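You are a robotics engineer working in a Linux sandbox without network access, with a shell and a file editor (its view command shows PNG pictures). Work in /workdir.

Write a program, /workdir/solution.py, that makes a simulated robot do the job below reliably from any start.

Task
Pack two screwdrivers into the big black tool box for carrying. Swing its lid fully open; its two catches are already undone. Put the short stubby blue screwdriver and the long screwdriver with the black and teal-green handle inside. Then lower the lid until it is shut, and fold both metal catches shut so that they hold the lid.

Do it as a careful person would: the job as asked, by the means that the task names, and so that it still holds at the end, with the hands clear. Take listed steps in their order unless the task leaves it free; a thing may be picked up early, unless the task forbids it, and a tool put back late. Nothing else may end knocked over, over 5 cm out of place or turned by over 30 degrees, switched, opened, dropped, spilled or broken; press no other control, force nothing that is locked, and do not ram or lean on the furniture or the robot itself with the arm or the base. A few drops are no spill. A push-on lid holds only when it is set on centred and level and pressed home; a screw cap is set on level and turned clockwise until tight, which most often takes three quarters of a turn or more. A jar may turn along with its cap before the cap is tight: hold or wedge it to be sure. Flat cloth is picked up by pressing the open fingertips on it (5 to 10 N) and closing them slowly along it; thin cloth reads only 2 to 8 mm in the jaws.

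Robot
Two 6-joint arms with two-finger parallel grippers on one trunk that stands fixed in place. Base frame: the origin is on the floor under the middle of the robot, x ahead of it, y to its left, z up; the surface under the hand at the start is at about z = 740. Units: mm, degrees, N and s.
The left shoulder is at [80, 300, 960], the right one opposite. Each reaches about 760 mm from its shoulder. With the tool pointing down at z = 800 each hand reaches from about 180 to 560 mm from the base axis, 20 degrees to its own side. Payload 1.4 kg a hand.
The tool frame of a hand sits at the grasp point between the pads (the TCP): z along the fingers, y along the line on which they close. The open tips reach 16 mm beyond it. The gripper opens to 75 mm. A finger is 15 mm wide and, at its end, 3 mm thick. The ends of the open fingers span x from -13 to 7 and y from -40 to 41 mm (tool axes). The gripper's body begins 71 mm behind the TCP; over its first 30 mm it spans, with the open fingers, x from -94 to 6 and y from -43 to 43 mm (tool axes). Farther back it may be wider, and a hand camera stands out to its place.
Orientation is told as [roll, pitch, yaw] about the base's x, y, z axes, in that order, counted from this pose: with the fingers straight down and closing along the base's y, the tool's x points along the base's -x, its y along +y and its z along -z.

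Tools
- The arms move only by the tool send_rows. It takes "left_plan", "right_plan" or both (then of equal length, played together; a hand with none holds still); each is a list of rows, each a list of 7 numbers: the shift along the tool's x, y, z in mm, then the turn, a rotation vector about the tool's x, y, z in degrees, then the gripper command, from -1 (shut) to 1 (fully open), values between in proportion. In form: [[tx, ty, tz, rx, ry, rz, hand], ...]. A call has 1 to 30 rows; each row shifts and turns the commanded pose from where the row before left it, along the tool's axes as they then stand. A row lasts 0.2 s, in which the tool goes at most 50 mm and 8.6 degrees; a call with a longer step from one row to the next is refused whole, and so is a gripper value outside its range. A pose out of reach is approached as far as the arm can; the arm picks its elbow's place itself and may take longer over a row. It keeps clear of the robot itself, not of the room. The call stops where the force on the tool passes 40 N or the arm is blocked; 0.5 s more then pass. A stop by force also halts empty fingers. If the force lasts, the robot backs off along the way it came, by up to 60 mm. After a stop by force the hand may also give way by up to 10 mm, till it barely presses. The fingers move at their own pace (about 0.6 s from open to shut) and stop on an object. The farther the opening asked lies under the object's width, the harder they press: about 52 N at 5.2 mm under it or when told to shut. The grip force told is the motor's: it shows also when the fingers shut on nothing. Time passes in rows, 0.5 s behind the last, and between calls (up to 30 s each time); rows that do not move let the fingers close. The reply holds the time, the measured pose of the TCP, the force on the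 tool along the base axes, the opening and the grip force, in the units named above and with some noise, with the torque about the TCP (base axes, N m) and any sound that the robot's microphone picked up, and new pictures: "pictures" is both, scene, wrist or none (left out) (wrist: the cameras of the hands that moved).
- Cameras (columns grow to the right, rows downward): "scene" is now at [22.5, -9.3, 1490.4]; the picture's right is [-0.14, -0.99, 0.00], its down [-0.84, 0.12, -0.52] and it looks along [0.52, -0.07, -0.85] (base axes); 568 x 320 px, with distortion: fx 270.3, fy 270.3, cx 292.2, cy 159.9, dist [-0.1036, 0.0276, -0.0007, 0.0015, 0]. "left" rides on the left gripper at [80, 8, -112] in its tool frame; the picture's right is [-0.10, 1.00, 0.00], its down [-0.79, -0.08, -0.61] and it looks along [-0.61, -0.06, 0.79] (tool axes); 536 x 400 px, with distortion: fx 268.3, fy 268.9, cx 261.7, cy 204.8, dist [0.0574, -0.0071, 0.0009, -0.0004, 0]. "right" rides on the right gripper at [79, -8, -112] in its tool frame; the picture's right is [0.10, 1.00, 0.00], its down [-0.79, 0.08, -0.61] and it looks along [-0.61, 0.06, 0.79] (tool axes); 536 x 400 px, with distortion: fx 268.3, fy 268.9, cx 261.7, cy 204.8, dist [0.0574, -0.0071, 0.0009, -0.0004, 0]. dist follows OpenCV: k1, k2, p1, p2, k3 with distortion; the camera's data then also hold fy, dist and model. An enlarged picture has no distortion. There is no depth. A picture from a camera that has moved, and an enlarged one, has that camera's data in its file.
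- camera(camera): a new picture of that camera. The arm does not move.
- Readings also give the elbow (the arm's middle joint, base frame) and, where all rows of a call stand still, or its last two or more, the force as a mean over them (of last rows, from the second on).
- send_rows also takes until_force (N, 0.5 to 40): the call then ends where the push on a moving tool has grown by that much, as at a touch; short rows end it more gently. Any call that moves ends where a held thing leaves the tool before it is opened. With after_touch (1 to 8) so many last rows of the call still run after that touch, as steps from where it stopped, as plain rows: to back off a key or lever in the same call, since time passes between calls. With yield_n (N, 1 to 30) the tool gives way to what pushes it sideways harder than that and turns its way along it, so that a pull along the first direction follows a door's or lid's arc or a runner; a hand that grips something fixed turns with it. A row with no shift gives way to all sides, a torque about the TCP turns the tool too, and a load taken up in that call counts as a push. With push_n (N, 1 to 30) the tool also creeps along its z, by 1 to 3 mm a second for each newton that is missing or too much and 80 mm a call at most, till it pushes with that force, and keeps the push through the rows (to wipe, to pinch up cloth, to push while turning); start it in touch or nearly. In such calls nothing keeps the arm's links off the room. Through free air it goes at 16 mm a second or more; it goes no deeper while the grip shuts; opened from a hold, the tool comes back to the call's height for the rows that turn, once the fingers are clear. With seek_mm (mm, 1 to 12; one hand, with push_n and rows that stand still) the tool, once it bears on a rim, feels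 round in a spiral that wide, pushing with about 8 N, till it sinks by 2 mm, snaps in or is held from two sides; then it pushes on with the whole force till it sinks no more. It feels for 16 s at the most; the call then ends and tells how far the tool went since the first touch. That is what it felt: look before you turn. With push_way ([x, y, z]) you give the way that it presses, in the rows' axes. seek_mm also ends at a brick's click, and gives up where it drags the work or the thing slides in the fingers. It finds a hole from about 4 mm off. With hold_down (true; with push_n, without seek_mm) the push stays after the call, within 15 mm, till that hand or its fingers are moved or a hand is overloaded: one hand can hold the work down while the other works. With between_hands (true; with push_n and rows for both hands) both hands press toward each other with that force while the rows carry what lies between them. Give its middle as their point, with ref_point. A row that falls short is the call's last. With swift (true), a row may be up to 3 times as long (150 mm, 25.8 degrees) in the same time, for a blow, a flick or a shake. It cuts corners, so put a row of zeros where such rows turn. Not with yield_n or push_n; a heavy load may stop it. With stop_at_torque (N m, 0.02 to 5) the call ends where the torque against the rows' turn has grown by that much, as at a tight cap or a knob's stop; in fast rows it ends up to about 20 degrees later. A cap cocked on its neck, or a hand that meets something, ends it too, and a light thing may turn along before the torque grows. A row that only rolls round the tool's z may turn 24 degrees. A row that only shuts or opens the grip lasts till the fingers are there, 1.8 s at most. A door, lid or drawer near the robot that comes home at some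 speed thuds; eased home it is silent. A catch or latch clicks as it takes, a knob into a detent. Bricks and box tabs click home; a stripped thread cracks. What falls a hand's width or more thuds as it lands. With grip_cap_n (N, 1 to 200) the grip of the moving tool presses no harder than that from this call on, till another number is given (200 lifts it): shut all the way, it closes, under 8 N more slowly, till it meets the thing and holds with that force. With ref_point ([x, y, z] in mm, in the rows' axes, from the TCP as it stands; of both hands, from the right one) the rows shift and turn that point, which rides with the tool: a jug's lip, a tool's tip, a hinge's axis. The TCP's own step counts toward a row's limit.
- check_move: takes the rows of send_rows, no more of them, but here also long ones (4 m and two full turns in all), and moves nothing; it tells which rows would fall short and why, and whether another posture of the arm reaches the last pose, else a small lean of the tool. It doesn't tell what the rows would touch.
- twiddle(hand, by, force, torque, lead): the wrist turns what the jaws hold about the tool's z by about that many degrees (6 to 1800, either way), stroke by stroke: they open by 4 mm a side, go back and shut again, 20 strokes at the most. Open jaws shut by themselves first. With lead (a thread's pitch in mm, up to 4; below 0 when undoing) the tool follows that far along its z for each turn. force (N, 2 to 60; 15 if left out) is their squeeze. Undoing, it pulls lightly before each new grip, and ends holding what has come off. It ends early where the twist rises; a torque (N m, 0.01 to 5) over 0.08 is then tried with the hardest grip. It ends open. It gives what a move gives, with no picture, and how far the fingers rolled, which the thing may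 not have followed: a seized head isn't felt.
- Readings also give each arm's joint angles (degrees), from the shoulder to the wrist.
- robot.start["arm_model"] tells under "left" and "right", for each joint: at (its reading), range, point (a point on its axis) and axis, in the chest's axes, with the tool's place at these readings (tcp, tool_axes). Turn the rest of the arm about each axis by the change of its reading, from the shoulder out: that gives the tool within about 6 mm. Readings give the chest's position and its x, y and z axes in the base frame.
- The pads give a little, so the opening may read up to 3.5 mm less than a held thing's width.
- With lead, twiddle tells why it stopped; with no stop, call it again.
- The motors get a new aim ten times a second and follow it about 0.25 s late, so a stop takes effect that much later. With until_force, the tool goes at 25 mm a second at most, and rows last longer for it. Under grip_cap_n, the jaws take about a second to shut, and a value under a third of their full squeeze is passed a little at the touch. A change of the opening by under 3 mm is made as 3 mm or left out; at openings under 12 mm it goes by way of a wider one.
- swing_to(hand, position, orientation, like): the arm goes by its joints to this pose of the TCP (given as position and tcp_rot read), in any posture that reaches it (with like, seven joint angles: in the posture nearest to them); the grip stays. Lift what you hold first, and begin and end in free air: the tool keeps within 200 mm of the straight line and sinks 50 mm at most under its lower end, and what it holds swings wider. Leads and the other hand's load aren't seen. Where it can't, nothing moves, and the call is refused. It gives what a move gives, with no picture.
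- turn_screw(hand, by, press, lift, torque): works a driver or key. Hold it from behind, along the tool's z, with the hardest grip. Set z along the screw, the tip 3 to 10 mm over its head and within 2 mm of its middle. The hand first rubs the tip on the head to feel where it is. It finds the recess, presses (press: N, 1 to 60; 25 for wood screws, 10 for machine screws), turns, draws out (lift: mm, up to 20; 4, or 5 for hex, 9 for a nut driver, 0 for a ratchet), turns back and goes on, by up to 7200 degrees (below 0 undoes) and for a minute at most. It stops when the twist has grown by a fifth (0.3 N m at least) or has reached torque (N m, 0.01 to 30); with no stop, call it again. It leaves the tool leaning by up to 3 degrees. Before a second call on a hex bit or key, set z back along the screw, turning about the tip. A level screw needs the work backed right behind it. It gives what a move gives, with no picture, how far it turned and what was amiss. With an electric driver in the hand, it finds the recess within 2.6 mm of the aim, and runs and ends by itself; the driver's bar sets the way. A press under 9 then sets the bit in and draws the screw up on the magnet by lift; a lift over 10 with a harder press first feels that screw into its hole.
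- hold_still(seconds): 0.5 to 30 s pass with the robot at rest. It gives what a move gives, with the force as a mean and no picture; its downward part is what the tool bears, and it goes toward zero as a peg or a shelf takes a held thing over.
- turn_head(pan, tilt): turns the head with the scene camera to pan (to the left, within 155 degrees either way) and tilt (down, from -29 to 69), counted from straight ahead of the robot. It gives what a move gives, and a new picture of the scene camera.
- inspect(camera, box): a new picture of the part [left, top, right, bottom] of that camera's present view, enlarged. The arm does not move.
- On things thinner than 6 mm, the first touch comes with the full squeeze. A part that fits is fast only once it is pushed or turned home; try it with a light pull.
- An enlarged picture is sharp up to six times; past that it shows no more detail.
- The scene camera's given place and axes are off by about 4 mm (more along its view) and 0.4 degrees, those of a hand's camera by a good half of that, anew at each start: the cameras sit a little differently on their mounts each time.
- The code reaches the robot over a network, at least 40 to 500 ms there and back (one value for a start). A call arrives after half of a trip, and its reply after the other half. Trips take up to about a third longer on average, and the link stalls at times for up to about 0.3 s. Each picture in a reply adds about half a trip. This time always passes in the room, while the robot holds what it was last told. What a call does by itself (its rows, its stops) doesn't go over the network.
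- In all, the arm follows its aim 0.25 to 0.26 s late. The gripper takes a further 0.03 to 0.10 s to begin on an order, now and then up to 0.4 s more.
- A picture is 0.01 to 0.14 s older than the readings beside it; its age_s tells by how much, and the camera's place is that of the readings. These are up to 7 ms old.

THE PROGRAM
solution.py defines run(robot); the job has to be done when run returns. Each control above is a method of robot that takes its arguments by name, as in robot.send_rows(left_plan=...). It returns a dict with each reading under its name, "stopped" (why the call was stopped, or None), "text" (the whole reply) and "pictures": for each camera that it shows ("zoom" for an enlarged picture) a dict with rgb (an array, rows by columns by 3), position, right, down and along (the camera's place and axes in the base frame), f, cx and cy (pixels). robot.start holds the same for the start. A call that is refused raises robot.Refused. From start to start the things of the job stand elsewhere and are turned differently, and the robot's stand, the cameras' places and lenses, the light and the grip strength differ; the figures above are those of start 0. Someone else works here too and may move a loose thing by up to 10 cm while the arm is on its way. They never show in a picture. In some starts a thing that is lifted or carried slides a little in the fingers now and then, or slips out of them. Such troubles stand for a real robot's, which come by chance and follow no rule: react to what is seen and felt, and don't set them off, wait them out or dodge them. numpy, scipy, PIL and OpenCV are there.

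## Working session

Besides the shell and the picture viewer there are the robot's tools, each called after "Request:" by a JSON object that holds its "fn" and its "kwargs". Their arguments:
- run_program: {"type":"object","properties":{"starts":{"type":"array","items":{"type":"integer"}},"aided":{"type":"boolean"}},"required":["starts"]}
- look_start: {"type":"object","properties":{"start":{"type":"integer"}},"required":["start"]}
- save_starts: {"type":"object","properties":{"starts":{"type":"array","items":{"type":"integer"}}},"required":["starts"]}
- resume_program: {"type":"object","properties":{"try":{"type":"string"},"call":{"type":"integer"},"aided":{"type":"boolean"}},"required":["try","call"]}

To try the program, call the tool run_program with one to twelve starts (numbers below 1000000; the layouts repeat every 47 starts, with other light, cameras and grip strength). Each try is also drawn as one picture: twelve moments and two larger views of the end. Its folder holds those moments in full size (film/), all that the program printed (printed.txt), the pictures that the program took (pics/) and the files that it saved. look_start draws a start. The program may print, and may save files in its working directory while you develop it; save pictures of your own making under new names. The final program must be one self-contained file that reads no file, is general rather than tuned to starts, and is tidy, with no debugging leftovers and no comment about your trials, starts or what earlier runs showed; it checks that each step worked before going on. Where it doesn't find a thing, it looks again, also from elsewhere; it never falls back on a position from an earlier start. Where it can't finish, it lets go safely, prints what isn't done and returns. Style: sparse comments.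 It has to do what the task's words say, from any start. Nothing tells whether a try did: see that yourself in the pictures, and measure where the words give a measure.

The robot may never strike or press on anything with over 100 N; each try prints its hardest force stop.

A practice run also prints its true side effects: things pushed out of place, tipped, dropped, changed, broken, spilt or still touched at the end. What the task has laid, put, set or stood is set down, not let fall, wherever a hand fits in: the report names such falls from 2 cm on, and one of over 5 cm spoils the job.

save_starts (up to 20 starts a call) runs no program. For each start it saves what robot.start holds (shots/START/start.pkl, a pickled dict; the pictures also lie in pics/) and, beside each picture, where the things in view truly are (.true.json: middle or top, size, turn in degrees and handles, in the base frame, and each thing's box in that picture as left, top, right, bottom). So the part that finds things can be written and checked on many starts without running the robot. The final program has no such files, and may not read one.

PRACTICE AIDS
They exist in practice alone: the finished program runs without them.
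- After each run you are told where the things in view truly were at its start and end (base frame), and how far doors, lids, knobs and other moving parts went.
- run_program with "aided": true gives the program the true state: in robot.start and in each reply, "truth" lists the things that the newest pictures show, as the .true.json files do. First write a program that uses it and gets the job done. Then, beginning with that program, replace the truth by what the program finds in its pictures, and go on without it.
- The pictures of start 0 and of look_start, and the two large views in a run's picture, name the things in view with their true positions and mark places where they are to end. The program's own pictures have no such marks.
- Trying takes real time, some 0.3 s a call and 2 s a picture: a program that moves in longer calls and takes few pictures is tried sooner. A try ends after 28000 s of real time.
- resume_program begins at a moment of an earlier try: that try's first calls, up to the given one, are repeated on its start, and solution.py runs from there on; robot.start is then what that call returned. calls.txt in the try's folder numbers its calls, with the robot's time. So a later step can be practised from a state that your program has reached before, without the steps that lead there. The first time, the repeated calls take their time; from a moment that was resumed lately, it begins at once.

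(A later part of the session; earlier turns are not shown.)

```bash
cd /workdir && ls && cat mk.sh sm.sh lg.sh hi.sh && wc -l src/*.py && cat src/a_base.py src/b_model.py
```

```text
be.py
cat1.py
catch.pkl
dbg.py
deveyes.py
devtrace.py
ed.py
edit1.py
edit2.py
edit3.py
hi.sh
lg.sh
lib0.py
lib1.py
m.png
m2.png
mk.sh
mont.py
mv.py
off.py
ov.py
p1.py
p10.py
p11.py
p12.py
p2.py
p3.py
p4.py
p5.py
p6.py
p7.py
p8.py
p9.py
pb.py
pb2.py
pics
q1.py
q10.py
q2.py
q3.py
q4.py
q5.py
q6.py
q7.py
q8.py
q9.py
res.sh
runs
sh.py
shots
sm.sh
solution.py
sq.py
src
src_bak1
src_bak2
start0
stiff.py
t1.py
t10.py
t11.py
t2.py
t3.py
t4.py
t5.py
t6.py
t7.py
t8.py
t9.py
tab.py
v
wm.py
x.py
xbase.py
xpress.py
#!/bin/bash
cd /workdir; cat src/[a-d]*.py devtrace.py src/e_eyes.py src/f_job.py "$@" > solution.py
#!/bin/bash
# one-line summary per run
for d in "$@"; do echo -n "${d#runs/} "; grep -E "^(TROUBLE|room|pulls|squeeze|grasp miss|put miss|drift|felt|put |pick |offset)|thud|stopped.*(force|block)" $d/log.txt | sed -E 's/^offset.*/o/; s/^pick \S+ \S+ ([0-9]+).*/pick\1/; s/^put ([0-9]+).*/put\1/; s/^grasp miss \[ *(\S+) +(\S+) +([-0-9]+).*/gz\3/; s/^put miss \[ *(\S+) +(\S+) +([-0-9]+).*/pz\3/; s/^squeeze ([0-9]+) .* ([0-9])$/s\1:\2/; s/^pulls.* ([0-9]+): [^:]*$/pull\1/; s/^  . t([0-9]+).*thud.*/THUD\1/; s/^  . t([0-9]+).*stopped.*/STOP\1/; s/^TROUBLE the (.*)/<\1>/; s/screwdriver //; s/\.[0-9 ] */ /g; s/ +/ /g' | tr '\n' ' '; echo; done
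#!/bin/bash
# compact view of a log
cut -c1-${2:-210} $1/log.txt | sed 's/ 60.0 60.0//; s/\.0,/,/g; s/\.0\]/]/g; s/  */ /g'
#!/bin/bash
for d in "$@"; do echo "== $d"; grep -vE "^  [lr] t${X:+|$X}" $d/log.txt | sed 's/array//g; s/np.float64//g; s/\(\.[0-9]\)[0-9]*/\1/g; s/\.0\b//g; s/  */ /g; s/\[ /[/g; s/\. /  /g; s/  */ /g' | cut -c1-${W:-130}; done
   65 src/a_base.py
  257 src/b_model.py
  179 src/c_arm.py
  224 src/d_plan.py
  345 src/e_eyes.py
  470 src/f_job.py
 1540 total
"""Packs two screwdrivers into the tool box, shuts its lid and folds its catches."""
from contextlib import suppress

import cv2
import numpy as np
from scipy.spatial.transform import Rotation

TABLE = 740.0
UP = np.array([0.0, 0.0, 1.0])
DOWN = np.diag([-1.0, 1.0, -1.0])


class Trouble(Exception):
    pass


def unit(v):
    v = np.asarray(v, float)
    return v / np.linalg.norm(v, axis=-1, keepdims=True)


def norm(v):
    return float(np.linalg.norm(v))


def turn(axis, degrees):
    t, cross = np.radians(degrees)[..., None, None], np.cross(np.eye(3), axis)
    return np.eye(3) + np.sin(t) * cross + (1 - np.cos(t)) * (cross @ cross)


def rotvec(R):
    return Rotation.from_matrix(R).as_rotvec(degrees=True)


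def from_rotvec(v):
    return Rotation.from_rotvec(v, degrees=True).as_matrix()


def heading(degrees):
    t = np.radians(degrees)
    return np.stack([np.cos(t), np.sin(t), np.zeros_like(t)], -1)


def posed(yaw, pitch, roll):
    """Frames whose x has this heading and climb, rolled about it."""
    return turn(UP, yaw) @ turn([0, -1, 0], pitch) @ turn([1, 0, 0], roll)


def straddle(yaw, tilt, lean):
    """Tool frames closing across a level line, tilted to point along it and leaned about it."""
    return posed(yaw, 0, lean) @ posed(0, tilt, 0) @ DOWN


def search(cost, *ranges, samples=3000, rounds=8):
    """The values within the ranges that cost least, and that cost. cost takes one array per range."""
    low, high = np.array(ranges, float).T
    rng = np.random.default_rng(0)
    values, best, least = low + (high - low) * rng.random((samples, len(low))), np.zeros((0, len(low))), []
    for k in range(rounds):
        least = np.r_[least, cost(*values.T)]
        order = np.argsort(least)[:max(30 - 3 * k, 6)]
        best, least = np.r_[best, values][order], least[order]
        values = best[rng.integers(len(best), size=400)]
        values = np.clip(values + rng.normal(size=values.shape) * (high - low) * 0.12 * 0.65 ** k, low, high)
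    return best[0], least[0]

# ---------------------------------------------------------------- shapes

class Block:
    """An oriented box-shaped obstacle."""

    def __init__(self, name, origin, axes, low, high):
        low, high = np.array(low, float), np.array(high, float)
        self.name, self.axes, self.half = name, axes, (high - low) / 2
        self.centre = origin + axes @ ((low + high) / 2)

    def distance(self, points):
        d = np.abs((points - self.centre) @ self.axes) - self.half
        out = np.maximum(d, 0)
        return np.sqrt(np.einsum("...i,...i", out, out)) + np.minimum(d.max(-1), 0)


class Box:
    """The tool box. Its coordinates: along it away from the robot, toward its catches, up."""
    HALF_LENGTH, HALF_WIDTH, RIM, TOP, FLOOR, WALL = 200.0, 100.0, 123.0, 160.0, 4.0, 4.0
    HINGE = np.array([0.0, -102.0, 124.0])
    BAR, BAR_HALF = 185.0, 65.0
    OPEN, LID_WEIGHT = 105.0, 5.3
    CATCHES, CATCH_HALF, CATCH_FACE, CATCH_OPEN = (-110.0, 110.0), 20.0, 113.0, 60.0
    CATCH_PIVOT = np.array([0.0, 101.0, 89.0])

    def __init__(self, x, y, yaw, side, lid=0.0):
        self.x, self.y, self.yaw, self.side, self.lid = x, y, yaw, side, lid
        self.origin = np.array([x, y, TABLE])
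        self.along = heading(yaw)
        self.front = side * heading(yaw + 90)
        self.axes = np.c_[self.along, self.front, UP]

    def with_lid(self, lid):
        return Box(self.x, self.y, self.yaw, self.side, lid)

    def shifted(self, shift):
        return Box(self.x + shift[0], self.y + shift[1], self.yaw, self.side, self.lid)

    def holds(self, point):
        return bool((np.abs(self.local(point))[:2] < [self.HALF_LENGTH, self.HALF_WIDTH]).all())

    def at(self, local):
        return self.origin + np.asarray(local, float) @ self.axes.T

    def local(self, points):
        return (np.asarray(points, float) - self.origin) @ self.axes

    def hinged(self, pivot, angle):
        R = turn([1, 0, 0], angle)
        return self.at(pivot - R @ pivot), self.axes @ R

    def on_lid(self, local, lid=None):
        origin, axes = self.hinged(self.HINGE, self.lid if lid is None else lid)
        return origin + np.asarray(local, float) @ axes.T

    def lifting_force(self, lid):
        """A force on the bar that bears the lid's weight and drags the box little."""
        around = np.radians(31 + lid)
        along = self.LID_WEIGHT * 0.86 * np.cos(np.radians(12 + lid))
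        out = 0.7 * along * np.sin(2 * around)
        c, s = np.cos(around), np.sin(around)
        return self.axes @ [0, out * c - along * s, out * s + along * c]

    def solids(self):
        a, b = self.HALF_LENGTH, self.HALF_WIDTH
        return [Block("lid", *self.hinged(self.HINGE, self.lid), [-a, -b, self.RIM], [a, b, self.TOP]),
                Block("body", self.origin, self.axes, [-a, -b, 0], [a, b, self.RIM])]

    def fittings(self, catches=(CATCH_OPEN, CATCH_OPEN)):
        b, rim, lid = self.HALF_WIDTH, self.RIM, self.hinged(self.HINGE, self.lid)
        parts = [Block("bar", *lid, [-self.BAR_HALF - 7, -7, self.TOP], [self.BAR_HALF + 7, 7, self.BAR + 7]),
                 Block("lip", *lid, [-40, b, rim], [40, b + 18, rim + 10])]
        for k, (u, angle) in enumerate(zip(self.CATCHES, catches)):
            parts.append(Block(f"catch{k}", *self.hinged(self.CATCH_PIVOT, -angle),
                               [u - self.CATCH_HALF, 99, 86], [u + self.CATCH_HALF, 114, 146]))
        return parts

    def blocks(self, catches=(CATCH_OPEN, CATCH_OPEN)):
        a, b, w, rim = self.HALF_LENGTH, self.HALF_WIDTH, self.WALL + 1, self.RIM
        walls = [([-a, b - w, 0], [a, b, rim]), ([-a, -b - 4, 0], [a, w - b, rim]),
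                 ([-a, -b, 0], [w - a, b, rim]), ([a - w, -b, 0], [a, b, rim])]
        body = [Block("body", self.origin, self.axes, *wall) for wall in walls]
        return self.solids()[:1] + body + self.fittings(catches)


class Driver:
    """A screwdriver. Its outline is (place along it from the middle of its handle, radius)."""

    def __init__(self, origin, axes):
        self.origin, self.axes = np.asarray(origin, float), axes
        self.yaw = np.degrees(np.arctan2(axes[1, 0], axes[0, 0]))

    @classmethod
    def balls(cls, origin, axes):
        place, radius = np.array(cls.OUTLINE, float).T
        centres = origin[..., None, :] + place[:, None] * axes[..., None, :, 0]
        return np.concatenate([centres, np.broadcast_to(radius[:, None], centres.shape[:-1] + (1,))], -1)

    def shifted(self, shift):
        return type(self)(self.origin + shift, self.axes)

    def hold(self, p, R):
        """A hand's pose in this screwdriver's frame."""
        return self.axes.T @ (p - self.origin), self.axes.T @ R

    def beads(self):
        """Its shape as a close row of balls."""
        place, radius = np.array(self.OUTLINE, float).T
        along = np.arange(place[0], place[-1] + 4, 8)
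        return np.c_[self.origin + along[:, None] * self.axes[:, 0], np.interp(along, place, radius)]

    def footprint(self):
        """Balls that cover it, and the fingertips that come down beside it."""
        tips = self.origin + np.array([(0, side * 22) for side in (-1, 1)]) @ self.axes[:, :2].T
        return np.r_[self.beads(), np.c_[tips, [6, 6]]]

    def block(self, half):
        return Block("driver", self.origin, self.axes, [self.ENDS[0], -half, -half], [self.ENDS[1], half, half])


class Stubby(Driver):
    NAME = "stubby screwdriver"
    ENDS, RADIUS = (-24.0, 24.0), 15.0
    OUTLINE = [(-11, 15), (0, 15), (11, 14), (35, 4), (53, 3)]
    PROFILE = [(-19, 14), (-12, 16), (8, 16), (19, 13)]
    BAND, SHAFT, HUE, LIKENESS = (-10.0, 16.0), (32.0, 54.0), (-0.11, 0.13), 0.55
    GRASPS, SKEW, PITCH, TURN = (0.0,), 28.0, (-30.0, 40.0), 60.0


class Long(Driver):
    NAME = "long screwdriver"
    ENDS, RADIUS = (-67.0, 78.0), 16.0
    OUTLINE = [(-53, 15), (-30, 16), (0, 16), (30, 14), (63, 17), (105, 4), (140, 4), (175, 4), (204, 3)]
    PROFILE = [(-62, 13), (-45, 16), (-10, 16), (25, 13), (45, 13), (62, 17), (73, 16)]
    BAND, SHAFT, HUE, LIKENESS = (22.0, 52.0), (95.0, 200.0), (-0.3, -0.03), 0.3
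    GRASPS, SKEW, PITCH, TURN = (0.0, -36.0, 32.0), 4.0, (-5.0, 5.0), 40.0


def hand_balls(opening):
    """The hand as balls (x, y, z, radius) in the tool frame; the first 12 are the fingertips."""
    tips = [(x, 2, z, 2) for x, z in [(4, 13), (-9, 13), (4, 0), (-14, 0)]] + [(2, 4, -13, 4), (-23, 4, -13, 4)]
    shanks = [(-1, 7, -28, 7), (-18, 7, -28, 7), (-35, 6, -28, 6), (-3, 10, -45, 10), (-25, 10, -45, 10),
              (-48, 10, -47, 10)] + [(x, 16, -68, 14) for x in (-7, -32, -57, -82)]
    fingers = [(x, s * (opening / 2 + y), z, r) for x, y, z, r in tips + shanks for s in (-1, 1)]
    body = [(x, y, -86, 16) for x in (-8, -32, -56, -80) for y in (-31, 0, 31)]
    body += [(0, y, -77, 6) for y in (-37, 0, 37)]
    motor = [(-44, 0, -115, 31), (-44, 0, -140, 31), (-82, 0, -110, 19)]
    camera = [(x, 0, -123, 12) for x in (0, 20, 40, 60)] + [(86, 0, -121, 24)]
    return np.array(fingers + body + motor + camera, float)


TIPS, FINGERS = 12, 32


class Kinematics:
    """Closed-form model of one arm; works on stacks of poses."""
    STIFFNESS = np.array([80.0, 80.0, 80.0, 10.0, 12.0, 12.0])
    FRICTION = np.array([0.2, 0.7, 0.5, 0.3, 0.4, 0.3])
    DROOP = 9.0 * UP  # the hand hangs this much lower than its motors tell
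    CAMERA = hand_balls(0)[-1]

    def __init__(self, start, side):
        model = start["arm_model"][side]
        chest = np.array(start["chest position"])
        point, axis, at = np.array(model["point"]), np.array(model["axis"]), model["at"]
        self.base = chest + [point[0][0], point[0][1], point[1][2]] - self.DROOP
        self.offset = norm(point[1][:2] - point[0][:2])
        self.upper, self.fore = norm(point[3] - point[1]), norm(point[4] - point[3])
        bend = np.degrees(np.arccos(unit(point[3] - point[1]) @ unit(point[4] - point[3])))
        self.straight = at[3] - bend
        wrist = point[6] + axis[6] * ((point[5] - point[6]) @ axis[6])
        self.link = norm(wrist - point[4])
        self.wrist = np.array(model["tool_axes"]) @ (wrist - model["tcp"])
        limits = np.array(model["range"], float)[[0, 1, 3, 4, 5, 6]]
        limits[0] = -90, 90
        limits[2, 0] = self.straight
        limits[4] -= limits[4].mean()
        self.low, self.high = limits.T
        self.mount = [Block("stand", self.base, np.eye(3), [-200, -780, -900], [100, 780, -105]),
                      Block("shoulder", self.base, np.eye(3), [-200, -50, -900], [42, 50, 45])]

    def inverse(self, p, R):
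        """Joint angles, and the room in degrees to the nearest limit (negative if out of reach)."""
        w = p + R @ self.wrist - self.base
        pan = np.degrees(np.arctan2(w[..., 1], w[..., 0]))
        M = turn(UP, -pan) @ R @ DOWN
        pitch = np.arctan2(M[..., 0, 2], M[..., 2, 2])
        yaw = -np.arcsin(np.clip(M[..., 1, 2], -1, 1))
        roll = -np.arctan2(M[..., 1, 0], M[..., 1, 1])
        r = np.hypot(w[..., 0], w[..., 1]) - self.offset + self.link * np.sin(pitch)
        h = w[..., 2] + self.link * np.cos(pitch)
        c = (r * r + h * h - self.upper ** 2 - self.fore ** 2) / (2 * self.upper * self.fore)
        bend = np.arccos(np.clip(c, -1, 1))
        lift = np.arctan2(r, h) - np.arctan2(self.fore * np.sin(bend), self.upper + self.fore * np.cos(bend))
        lift, elbow = np.degrees(lift), np.degrees(bend) + self.straight
        q = np.stack([pan, lift, elbow, 180 + np.degrees(pitch) - lift - elbow,
                      np.degrees(yaw), np.degrees(roll)], -1)
        return q, self.room(q, (p, R)) - 200 * np.maximum(c - 1, 0)

    def room(self, q, pose=None):
        """Degrees to the nearest limit; the robot's own body counts as a limit for the hand's camera."""
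        room = np.minimum(q - self.low, self.high - q)
        room[..., 2] = np.minimum(room[..., 2], 0.01 * (q[..., 2] - self.straight) ** 2)
        room[..., 4] -= 18
        p, R = pose or self.forward(q)[:2]
        clear = np.min([block.distance(p + R @ self.CAMERA[:3]) for block in self.mount], 0) - self.CAMERA[3]
        return np.minimum(room.min(-1), clear / 2)

    def forward(self, q):
        """The tool's place and axes, and balls (x, y, z, radius) that cover the links."""
        pan, lift, elbow, pitch, yaw, roll = np.moveaxis(np.asarray(q, float), -1, 0)
        out = heading(pan)

        def way(degrees):
            t = np.radians(degrees)[..., None]
            return out * np.sin(t) + UP * np.cos(t)

        total = lift + elbow + pitch
        shoulder = self.base + self.offset * out
        joint3 = shoulder + self.upper * way(lift)
        joint4 = joint3 + self.fore * way(lift + elbow - self.straight)
        wrist = joint4 + self.link * way(total)
        R = turn(UP, pan) @ turn([0, 1, 0], total - 180) @ turn([1, 0, 0], yaw) @ DOWN @ turn(UP, roll)
        back, lateral = way(total - 90), heading(pan + 90)
        links = [(wrist, 36), (wrist + 40 * back, 36), (wrist - 25 * back, 30), ((wrist + joint4) / 2, 40),
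                 (joint4 + 15 * lateral, 34), (joint4 - 15 * lateral, 34), ((shoulder + joint3) / 2, 45)]
        links += [(joint4 + t * (joint3 - joint4), 38 + 14 * t) for t in (0.15, 0.3, 0.5, 0.75, 1)]
        balls = np.stack([np.concatenate([c, np.full(c.shape[:-1] + (1,), r)], -1) for c, r in links], -2)
        return wrist - R @ self.wrist, R, balls

    def give(self, q, point, force):
        """How far the soft joints yield, standing at q, when a tool point presses with this force."""
        p, R, _ = self.forward(q[..., None, :] + np.r_[np.zeros((1, 6)), 0.01 * np.eye(6)])
        places = (p + R @ point) / 1000
        torque = ((places[..., 1:, :] - places[..., :1, :]) * force[..., None, :]).sum(-1) / np.radians(0.01)
        return np.degrees(torque / self.STIFFNESS)

    def command(self, q):
        return self.forward(np.clip(q, self.low + [1, 1, 10, 1, 1, 1], self.high - 1))[:2]

    def balls(self, q, shape):
        p, R, links = self.forward(q)
        centres = p[..., None, :] + shape[:, :3] @ np.swapaxes(R, -1, -2)
        radii = np.broadcast_to(shape[:, 3:], centres.shape[:-1] + (1,))
        return np.concatenate([np.concatenate([centres, radii], -1), links], -2)


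def gaps(balls, blocks, spare=None):
    """Least distance of the balls to the blocks; spare names blocks that the first so many may touch."""
    least = np.full(balls.shape[:-2], 1e3)
    for block in blocks:
        part = balls[..., (spare or {}).get(block.name, 0):, :]
        if part.shape[-2]:
            least = np.minimum(least, (block.distance(part[..., :3]) - part[..., 3]).min(-1))
    return least
```

```bash
cd /workdir && cat src/c_arm.py src/d_plan.py
```

```text
# ---------------------------------------------------------------- motion

LEVER = np.radians([550, 550, 400, 280, 220, 130])


def joint_line(a, b, step):
    return np.linspace(a, b, 2 + int(norm((b - a) * LEVER) / step))


def find_path(kin, start, goal, free):
    """A path through joint space from two trees grown toward each other, then shortened."""
    def clear(a, b):
        return free(joint_line(a, b, 12)).all()

    if clear(start, goal):
        return [start, goal]
    rng = np.random.default_rng(0)
    trees = [[[start]], [[goal]]]

    def grow(tree, toward, most):
        branch = min(tree, key=lambda path: norm((path[-1] - toward) * LEVER))
        line = joint_line(branch[-1], toward, 12)[1:]
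        good = np.append(free(line[:most]), False).argmin()
        if good:
            tree.append(branch + [line[good - 1]])
        return good, good == len(line)

    for k in range(1500):
        mine, other = trees[k % 2], trees[1 - k % 2]
        sample = start + rng.random() * (goal - start) + rng.normal(size=6) * [12, 25, 30, 30, 20, 30]
        if grow(mine, np.clip(sample, kin.low, kin.high), 12)[0] and grow(other, mine[-1][-1], None)[1]:
            path = trees[0][-1] + trees[1][-1][::-1]
            break
    else:
        return None
    for _ in range(2):
        points = np.concatenate([joint_line(a, b, 40) for a, b in zip(path, path[1:])])
        path, i = [points[0]], 0
        while i < len(points) - 1:
            i = next((j for j in range(len(points) - 1, i + 1, -1) if clear(points[i], points[j])), i + 1)
            path.append(points[i])
        path = path[::-1]
    return path


class Arm:
    def __init__(self, robot, side):
        self.robot, self.side = robot, side
        self.kin = Kinematics(robot.start, side)
        self.opening, self.load, self.clicks = 75.0, np.zeros((0, 4)), 0
        self.read(robot.start)
        self.aim = self.p, self.R

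    def read(self, reply):
        self.reply = reply
        self.p = np.array(reply[self.side + "_position"], float) - self.kin.DROOP
        self.R = Rotation.from_euler("xyz", reply[self.side + "_tcp_rot"], degrees=True).as_matrix() @ DOWN
        self.width = reply[self.side + "_grip_width"]
        self.q = self.kin.inverse(self.p, self.R)[0]

    def shape(self):
        return np.concatenate([hand_balls(self.width), self.load])

    def rows(self, poses, openings, step, spin):
        """Rows that take the command through the poses, each with the pose that it leads to."""
        rows, (p, R), self.opening = [], self.aim, openings[-1]
        for (p1, R1), opening in zip(poses, openings):
            shift, twist = p1 - p, rotvec(R.T @ R1)
            n = max(1, int(np.ceil(max(norm(shift) / step, norm(twist) / spin))))
            for _ in range(n):
                row = [*map(float, R.T @ shift / n), *map(float, twist / n), float(opening / 37.5 - 1)]
                p, R = p + shift / n, R @ from_rotvec(twist / n)
                rows.append((row, (p, R)))
        return rows

    def send(self, plans, **options):
        """Sends arms their rows and notes where these leave the commands. Tells whether all of them ran."""
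        count = max(map(len, plans.values()))
        tables = {arm.side + "_plan": [row for row, _ in rows] + [[0] * 6 + rows[-1][0][6:]] * (count - len(rows))
                  for arm, rows in plans.items()}
        reply = self.robot.send_rows(**tables, pictures="none", **options)
        self.clicks += "click" in reply["text"]
        short = "out of reach" in reply["text"]
        for arm, rows in plans.items():
            arm.read(reply)
            arm.aim = (arm.p, arm.R) if reply["stopped"] or short else rows[-1][1]
            trace(arm, rows[-1][1])  # DEV
            if short:
                arm.anchor()
        return not (reply["stopped"] or short)

    def anchor(self):
        """Makes the robot's command the measured pose again."""
        position, orientation, like = (self.reply[self.side + name]
                                       for name in ("_position", "_tcp_rot", "_joint angles"))
        with suppress(self.robot.Refused):
            self.robot.swing_to(hand=self.side, position=position, orientation=orientation, like=like)

    def play(self, poses, step=30.0, spin=6.0, openings=None, **options):
        openings = openings or [self.opening] * len(poses)
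        rows = self.rows(poses, openings, step, spin)
        return all(self.send({self: rows[i:i + 30]}, **options) for i in range(0, len(rows), 30))

    def set_opening(self, opening, **options):
        for _ in range(3):
            if self.play([self.aim] * 5, openings=[opening] * 5, **options):
                break

    def pressing(self, give, shares, openings):
        """Rows that press, from where the arm stands, with these shares of the joints' give."""
        return self.rows([self.kin.command(self.q + share * give) for share in shares], openings, 49, 8.5)

    def relax(self):
        """Takes the command back to where the hand is, so that it stops pressing."""
        self.play([(self.p, self.R)], step=6)

    def follow(self, q, step, spin, forces=np.zeros(3)):
        """Goes through joint angles, each commanded a little beyond to make up for friction and load."""
        lead = self.kin.FRICTION * np.tanh((q - np.r_[[self.q], [self.q], q][:-2]) / 0.2)
        lead += self.kin.give(q, np.zeros(3), np.array(forces))
        poses = list(zip(*self.kin.command(q + lead)))
        for _ in range(4):
            if self.play(poses + poses[-1:], step, spin):
                return
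            lost = "left the tool" in (self.reply["stopped"] or "")
            if lost and not self.opening:
                raise Trouble(f"the {self.side} hand lost its hold")
            if self.reply["stopped"] and not lost:
                break
            away = np.linalg.norm((q - self.q) * LEVER, axis=1)
            if away[-1] < 15:
                return
            passed = min(away.argmin() + 1, len(q) - 1)
            q, poses = q[passed:], poses[passed:]
        raise Trouble(f"the {self.side} arm was stopped on its way")

    def glide(self, poses, **options):
        """Goes through the poses, about one a row."""
        self.follow(self.kin.inverse(*map(np.array, zip(*poses)))[0], 30.0, 6.0, **options)

    def line(self, p, R=None, step=12.0):
        twist = np.zeros(3) if R is None else rotvec(R @ self.R.T)
        n = 1 + int(max(norm(p - self.p) / step, norm(twist) / 4))
        self.glide([(self.p + (p - self.p) * t, from_rotvec(twist * t) @ self.R) for t in np.arange(1, n + 1) / n])

    def settle(self, p, R, within=4.0, tries=2):
        """Pushes the command on until the soft joints rest at the pose."""
        goal, friction = self.kin.inverse(p, R)[0], self.kin.FRICTION
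        for _ in range(tries):
            if norm(p - self.p) < within and norm(rotvec(R @ self.R.T)) < within:
                break
            miss, lead = goal - self.q, self.kin.inverse(*self.aim)[0] - self.q
            way = np.sign(miss)
            lead = np.where(np.abs(miss) > 0.12, way * np.clip(lead * way, friction, 3 * friction), lead)
            self.play([self.kin.command(goal + lead)] * 2)

    def travel(self, p, R, blocks, margin=22.0):
        goal, room = self.kin.inverse(p, R)
        if room < -2:
            raise Trouble(f"the {self.side} arm does not reach")
        start, shape = np.clip(self.q, self.kin.low + 0.5, self.kin.high - 0.5), self.shape()
        ends = np.array([start, goal])
        end_room = self.kin.room(ends) - 0.5
        end_gaps = [gaps(self.kin.balls(ends, shape), [block]) - 1 for block in blocks]

        def free(q):
            away = np.linalg.norm((q[:, None] - ends) * LEVER, axis=-1)
            balls = self.kin.balls(q, shape)
            good = self.kin.room(q) > np.minimum(6, (end_room + 0.02 * away).min(1))
            for block, end_gap in zip(blocks, end_gaps):
                good &= gaps(balls, [block]) > np.minimum(margin, (end_gap + 0.05 * away).min(1))
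            return good

        path = find_path(self.kin, start, goal, free)
        if path is None:
            raise Trouble(f"no clear way for the {self.side} arm")
        q = np.concatenate([np.r_[joint_line(a, b, 30)[1:], [b]] for a, b in zip(path, path[1:])])
        self.follow(q, 40.0, 7.0)


# ---------------------------------------------------------------- choosing poses

def slab(height):
    return Block("table", np.zeros(3), np.eye(3), [150, -1000, 0], [1300, 1000, TABLE + height])


def shortfall(gap, want=20.0):
    return np.maximum(want - gap, 0) ** 2 / want


def strain(kin, poses, opening, blocks, spare=None):
    """A cost that grows as stacks of poses near the joints' limits or come close to the blocks."""
    solved = [kin.inverse(p, R) for p, R in poses]
    room = np.min([room for _, room in solved], 0)
    cost = shortfall(room, 10) + 10 * np.maximum(2 - room, 0) + 500.0 * (room < -5)
    near = room >= -5
    balls = kin.balls(np.array([q[near] for q, _ in solved]), hand_balls(opening))
    for name in sorted({block.name for block in blocks}):
        cost[near] += shortfall(gaps(balls, [block for block in blocks if block.name == name], spare).min(0))
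    return cost


def lowest(R, balls):
    return (R[..., 2, :] @ balls[:, :3].T - balls[:, 3]).min(-1)


class Rest:
    """Where a hand waits, clear of the lid's swing."""

    def __init__(self, kin, box, wall):
        blocks = [block for lid in (0.0, 55.0, box.OPEN) for block in box.with_lid(lid).blocks()]

        def cost(*values):
            x, out, tilt = self.values = values
            q, room = kin.inverse(*self.pose(kin))
            balls = kin.balls(q, hand_balls(75))
            return (shortfall(room, 15) + shortfall(gaps(balls, blocks), 70) + shortfall(gaps(balls, [wall]), 30)
                    + 0.01 * np.abs(x - 300) + 0.02 * np.abs(out - 20) + 0.01 * np.abs(tilt - 10))

        self.values, self.cost = search(cost, (210, 340), (-70, 110), (-15, 20), samples=300, rounds=4)

    def pose(self, kin):
        x, out, tilt = self.values
        y = kin.base[1] + np.sign(kin.base[1]) * out
        return np.stack(np.broadcast_arrays(x, y, TABLE + 210), -1), straddle(0, tilt, 0)


class Lookout:
    """From where a hand's camera has a clear view of a spot."""
    CAMERA = np.array([80.0, 0.0, -112.0])

    def __init__(self, kin, spot, blocks):
        def cost(*values):
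            yaw, tilt, lean, distance = self.values = values
            p, R = self.pose(spot)
            sight = spot + np.linspace(0.1, 1, 20)[:, None, None] * (p + R @ self.CAMERA - spot)
            clear = np.min([block.distance(sight) for block in blocks], (0, 1))
            return (strain(kin, [(p, R)], 75, blocks + [slab(70)]) + shortfall(clear, 30)
                    + 0.002 * ((tilt - 20) ** 2 + lean ** 2) + 0.0005 * yaw ** 2 + 0.001 * (distance - 160) ** 2)

        self.values, self.cost = search(cost, (-50, 70), (0, 55), (-35, 35), (130, 230), samples=500, rounds=5)

    def pose(self, spot):
        yaw, tilt, lean, distance = self.values
        R = straddle(yaw, tilt, lean)
        return spot - np.asarray(distance)[..., None] * R[..., 2], R


class BarGrip:
    """How a hand holds the lid's carrying bar all along the lid's swing."""
    OPENING, HOVER = 44.0, 55.0

    def __init__(self, kin, box, fixed):
        def cost(*values):
            place, _, first, last = self.values = values
            total = 0.015 * np.abs(place) + 0.004 * first ** 2 + 0.004 * (last - box.OPEN) ** 2
            for lid in (0.0, 25.0, 50.0, 75.0, box.OPEN):
                p, R, hover = self.pose(box, lid)
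                at_rest = lid in (0, box.OPEN)
                total = total + strain(kin, [(p, R), (hover, R)][:1 + at_rest], self.OPENING if at_rest else 14,
                                       box.with_lid(lid).blocks() + fixed + [slab(55)],
                                       {"bar": FINGERS, "lid": FINGERS})
            return total

        self.values, self.cost = search(cost, (-46, 30), (10, 58), (-20, 42), (45, 115), samples=1000, rounds=6)

    def pose(self, box, lid):
        place, tilt, first, last = self.values
        p = box.on_lid(np.stack(np.broadcast_arrays(place, 0.0, box.BAR - 2), -1), lid)
        lean = box.side * (first + (last - first) * lid / box.OPEN)
        return p, straddle(box.yaw, tilt, lean), p - self.HOVER * straddle(box.yaw, 25, lean)[..., 2]

    def widest(self, box):
        """How far the jaws can stand open at the bar without a fingertip meeting the lid."""
        p, R, _ = self.pose(box, box.lid)
        return next((opening for opening in (62.0, 56.0, 50.0)
                     if box.solids()[0].distance(p + hand_balls(opening)[:TIPS, :3] @ R.T).min() > 2), self.OPENING)


class Pick:
    """How a hand takes a lying screwdriver, and from where it comes."""
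    OPENING, HOVER, TILTS = 54.0, 65.0, (0, 9, 18, 28, 37, 45)
    CRAMPED, HOPELESS = 22.0, 150.0

    def __init__(self, kin, driver, tilt, grasp, blocks):
        self.tilt, self.grasp = tilt, grasp
        self.back = 180.0 * (np.cos(np.radians(driver.yaw - 15)) < -0.2)

        def cost(*values):
            skew, lean, _ = self.values = values
            p, R, hover = self.pose(driver)
            return (0.008 * skew ** 2 + 0.015 * lean ** 2 + 0.1 * max(18 - tilt, 0) + 0.1 * max(grasp, 0)
                    + strain(kin, [(p, R), (hover, R)], self.OPENING, blocks + [slab(18)], {"table": FINGERS}))

        self.values, self.cost = search(cost, (-driver.SKEW, driver.SKEW), (-25, 25), (0, 2), samples=400, rounds=4)

    def pose(self, driver):
        skew, lean, steep = self.values
        R = straddle(driver.yaw + self.back + skew, self.tilt, lean)
        rise = 2 - driver.RADIUS - lowest(R, hand_balls(30)[:TIPS])
        p = driver.origin + self.grasp * driver.axes[:, 0] + np.multiply.outer(rise, UP)
        return p, R, p + self.HOVER * unit(np.multiply.outer(steep, UP) - R[..., 2])


class Put:
    """How a held screwdriver is laid on the box's floor. hold is the hand's pose in its frame."""
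    OPENING = 42.0

    def __init__(self, kin, box, kind, hold, blocks):
        self.kind, self.hold, self.lateral = kind, hold, unit(np.cross(box.origin - kin.base, UP))
        back, ground, spare = 180.0 * (hold[1][0, 0] > 0), [slab(-4)], {"table": FINGERS}

        def cost(*values):
            self.values = values
            origin, _ = self.laid(box)
            poses = self.way(box, (0, 0.25, 0.6, 1))
            load = np.array([kind.balls(p - R @ (hold[0] @ hold[1]), R @ hold[1].T) for p, R in poses])
            fall = origin[:, 2] - (TABLE + box.FLOOR + kind.RADIUS)
            outside = np.maximum(np.abs(box.local(origin)[:, :2]) - [180, 80], 0).sum(1)
            return (0.6 * strain(kin, poses[:1], self.OPENING, blocks + ground, spare)
                    + strain(kin, poses[1:], self.OPENING, blocks) + shortfall(gaps(load, blocks).min(0))
                    + 0.03 * fall ** 2 + 0.001 * (values[2] ** 2 + values[6] ** 2) + 20 * outside)

        self.values, self.cost = search(cost, (back - kind.TURN, back + kind.TURN), kind.PITCH, (-45, 45),
                                        (-175, 50), (-70, 70), (-40, 80), (0, 35), samples=5000, rounds=10)

    def laid(self, box):
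        """The screwdriver's origin and axes as it meets the floor."""
        yaw, pitch, roll, along, across = self.values[:5]
        axes = posed(box.yaw + yaw, pitch, roll)
        low = np.minimum(lowest(axes, self.kind.balls(np.zeros(3), np.eye(3))),
                         (axes @ self.hold[0])[..., 2] + lowest(axes @ self.hold[1], hand_balls(30)[:TIPS]))
        return box.at(np.stack([along, across, box.FLOOR - low], -1)), axes

    def way(self, box, shares):
        """The hand's poses from the floor (0) to above the rim (1), where it may tilt more to reach."""
        (origin, axes), (retreat, rear) = self.laid(box), self.values[5:]
        p, R = origin + axes @ self.hold[0], axes @ self.hold[1]
        rise = (box.RIM + 22) * UP - np.multiply.outer(retreat, box.along)
        return [(p + t * rise, turn(self.lateral, t * rear) @ R) for t in shares]


class Pinch:
    """How a hand folds a catch up with shut fingers, then squeezes it home against the lid's top."""
    OPENING, SHUT, CLEAR = 75.0, 24.0, 15.0
    EASY, STRAINED = 2.0, 14.0
    FOLD = [(176, 90), (142, 84), (129, 98), (120, 111), (114, 119), (140, 150)]

    def __init__(self, kin, box, k, blocks):
        self.k = k
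        spare = {"lid": FINGERS, "body": TIPS, f"catch{k}": FINGERS}

        def cost(*values):
            slope, tilt, skew, shift = self.values = values
            p, R, hover = self.pose(box)
            fold = [(place, R) for place in self.fold(box)[::2]]
            return (strain(kin, [(p, R), (hover, R)], self.OPENING, blocks, spare)
                    + 0.5 * strain(kin, fold, 0, blocks, spare)
                    + 0.01 * (slope - 38) ** 2 + 0.001 * tilt ** 2 + 0.015 * skew ** 2 + 0.03 * (shift + 10) ** 2)

        self.values, self.cost = search(cost, (28, 45), (-20, 58), (-22, 22), (-18, -6), samples=1000, rounds=6)

    def axes(self, box):
        slope, tilt, skew, _ = self.values
        return posed(box.yaw, 0, -box.side * slope) @ straddle(skew, tilt, 0)

    def tips(self, box, opening):
        """The fingertips' corners that meet the lid and the catch, in the tool frame."""
        return [np.array([7.0, way * box.side * opening / 2, 16.0]) for way in (-1, 1)]

    def pose(self, box):
        R = self.axes(box)
        on_lid, on_catch = (R @ tip @ box.axes for tip in self.tips(box, self.OPENING))
        p = box.at(np.stack([Box.CATCHES[self.k] + self.values[3] - on_catch[..., 0],
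                             Box.CATCH_FACE + self.CLEAR - on_catch[..., 1], Box.TOP - on_lid[..., 2]], -1))
        return p, R, p + 32 * UP + 16 * box.front

    def fold(self, box):
        tip = self.axes(box) @ self.tips(box, 0)[0]
        along = Box.CATCHES[self.k] + self.values[3]
        return [box.at(np.stack(np.broadcast_arrays(along, *point), -1)) - tip for point in self.FOLD]


class Brace:
    """How the other hand's shut fingers steady the box from behind, as nearly opposite a catch as they reach."""
    TIP, HEIGHT = np.array([7.0, 0.0, 16.0]), 90.0

    def __init__(self, kin, box, k, blocks):
        def cost(*values):
            slope, tilt, skew, along = self.values = values
            p, R, hover = self.pose(box)
            return (strain(kin, [(p, R), (hover, R)], 0, blocks, {"lid": TIPS, "body": TIPS})
                    + 0.003 * (slope - 52) ** 2 + 0.0003 * tilt ** 2 + 0.01 * skew ** 2
                    + 0.03 * np.abs(along - Box.CATCHES[k]))

        self.values, self.cost = search(cost, (30, 70), (-20, 60), (-20, 20), (-130, 110), samples=1000, rounds=6)

    def pose(self, box):
        slope, tilt, skew, along = self.values
        R = posed(box.yaw, 0, box.side * slope) @ straddle(skew, tilt, 0)
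        p = box.at(np.stack(np.broadcast_arrays(along, -Box.HALF_WIDTH, self.HEIGHT), -1)) - R @ self.TIP
        return p, R, p + 15 * UP - 35 * box.front
```

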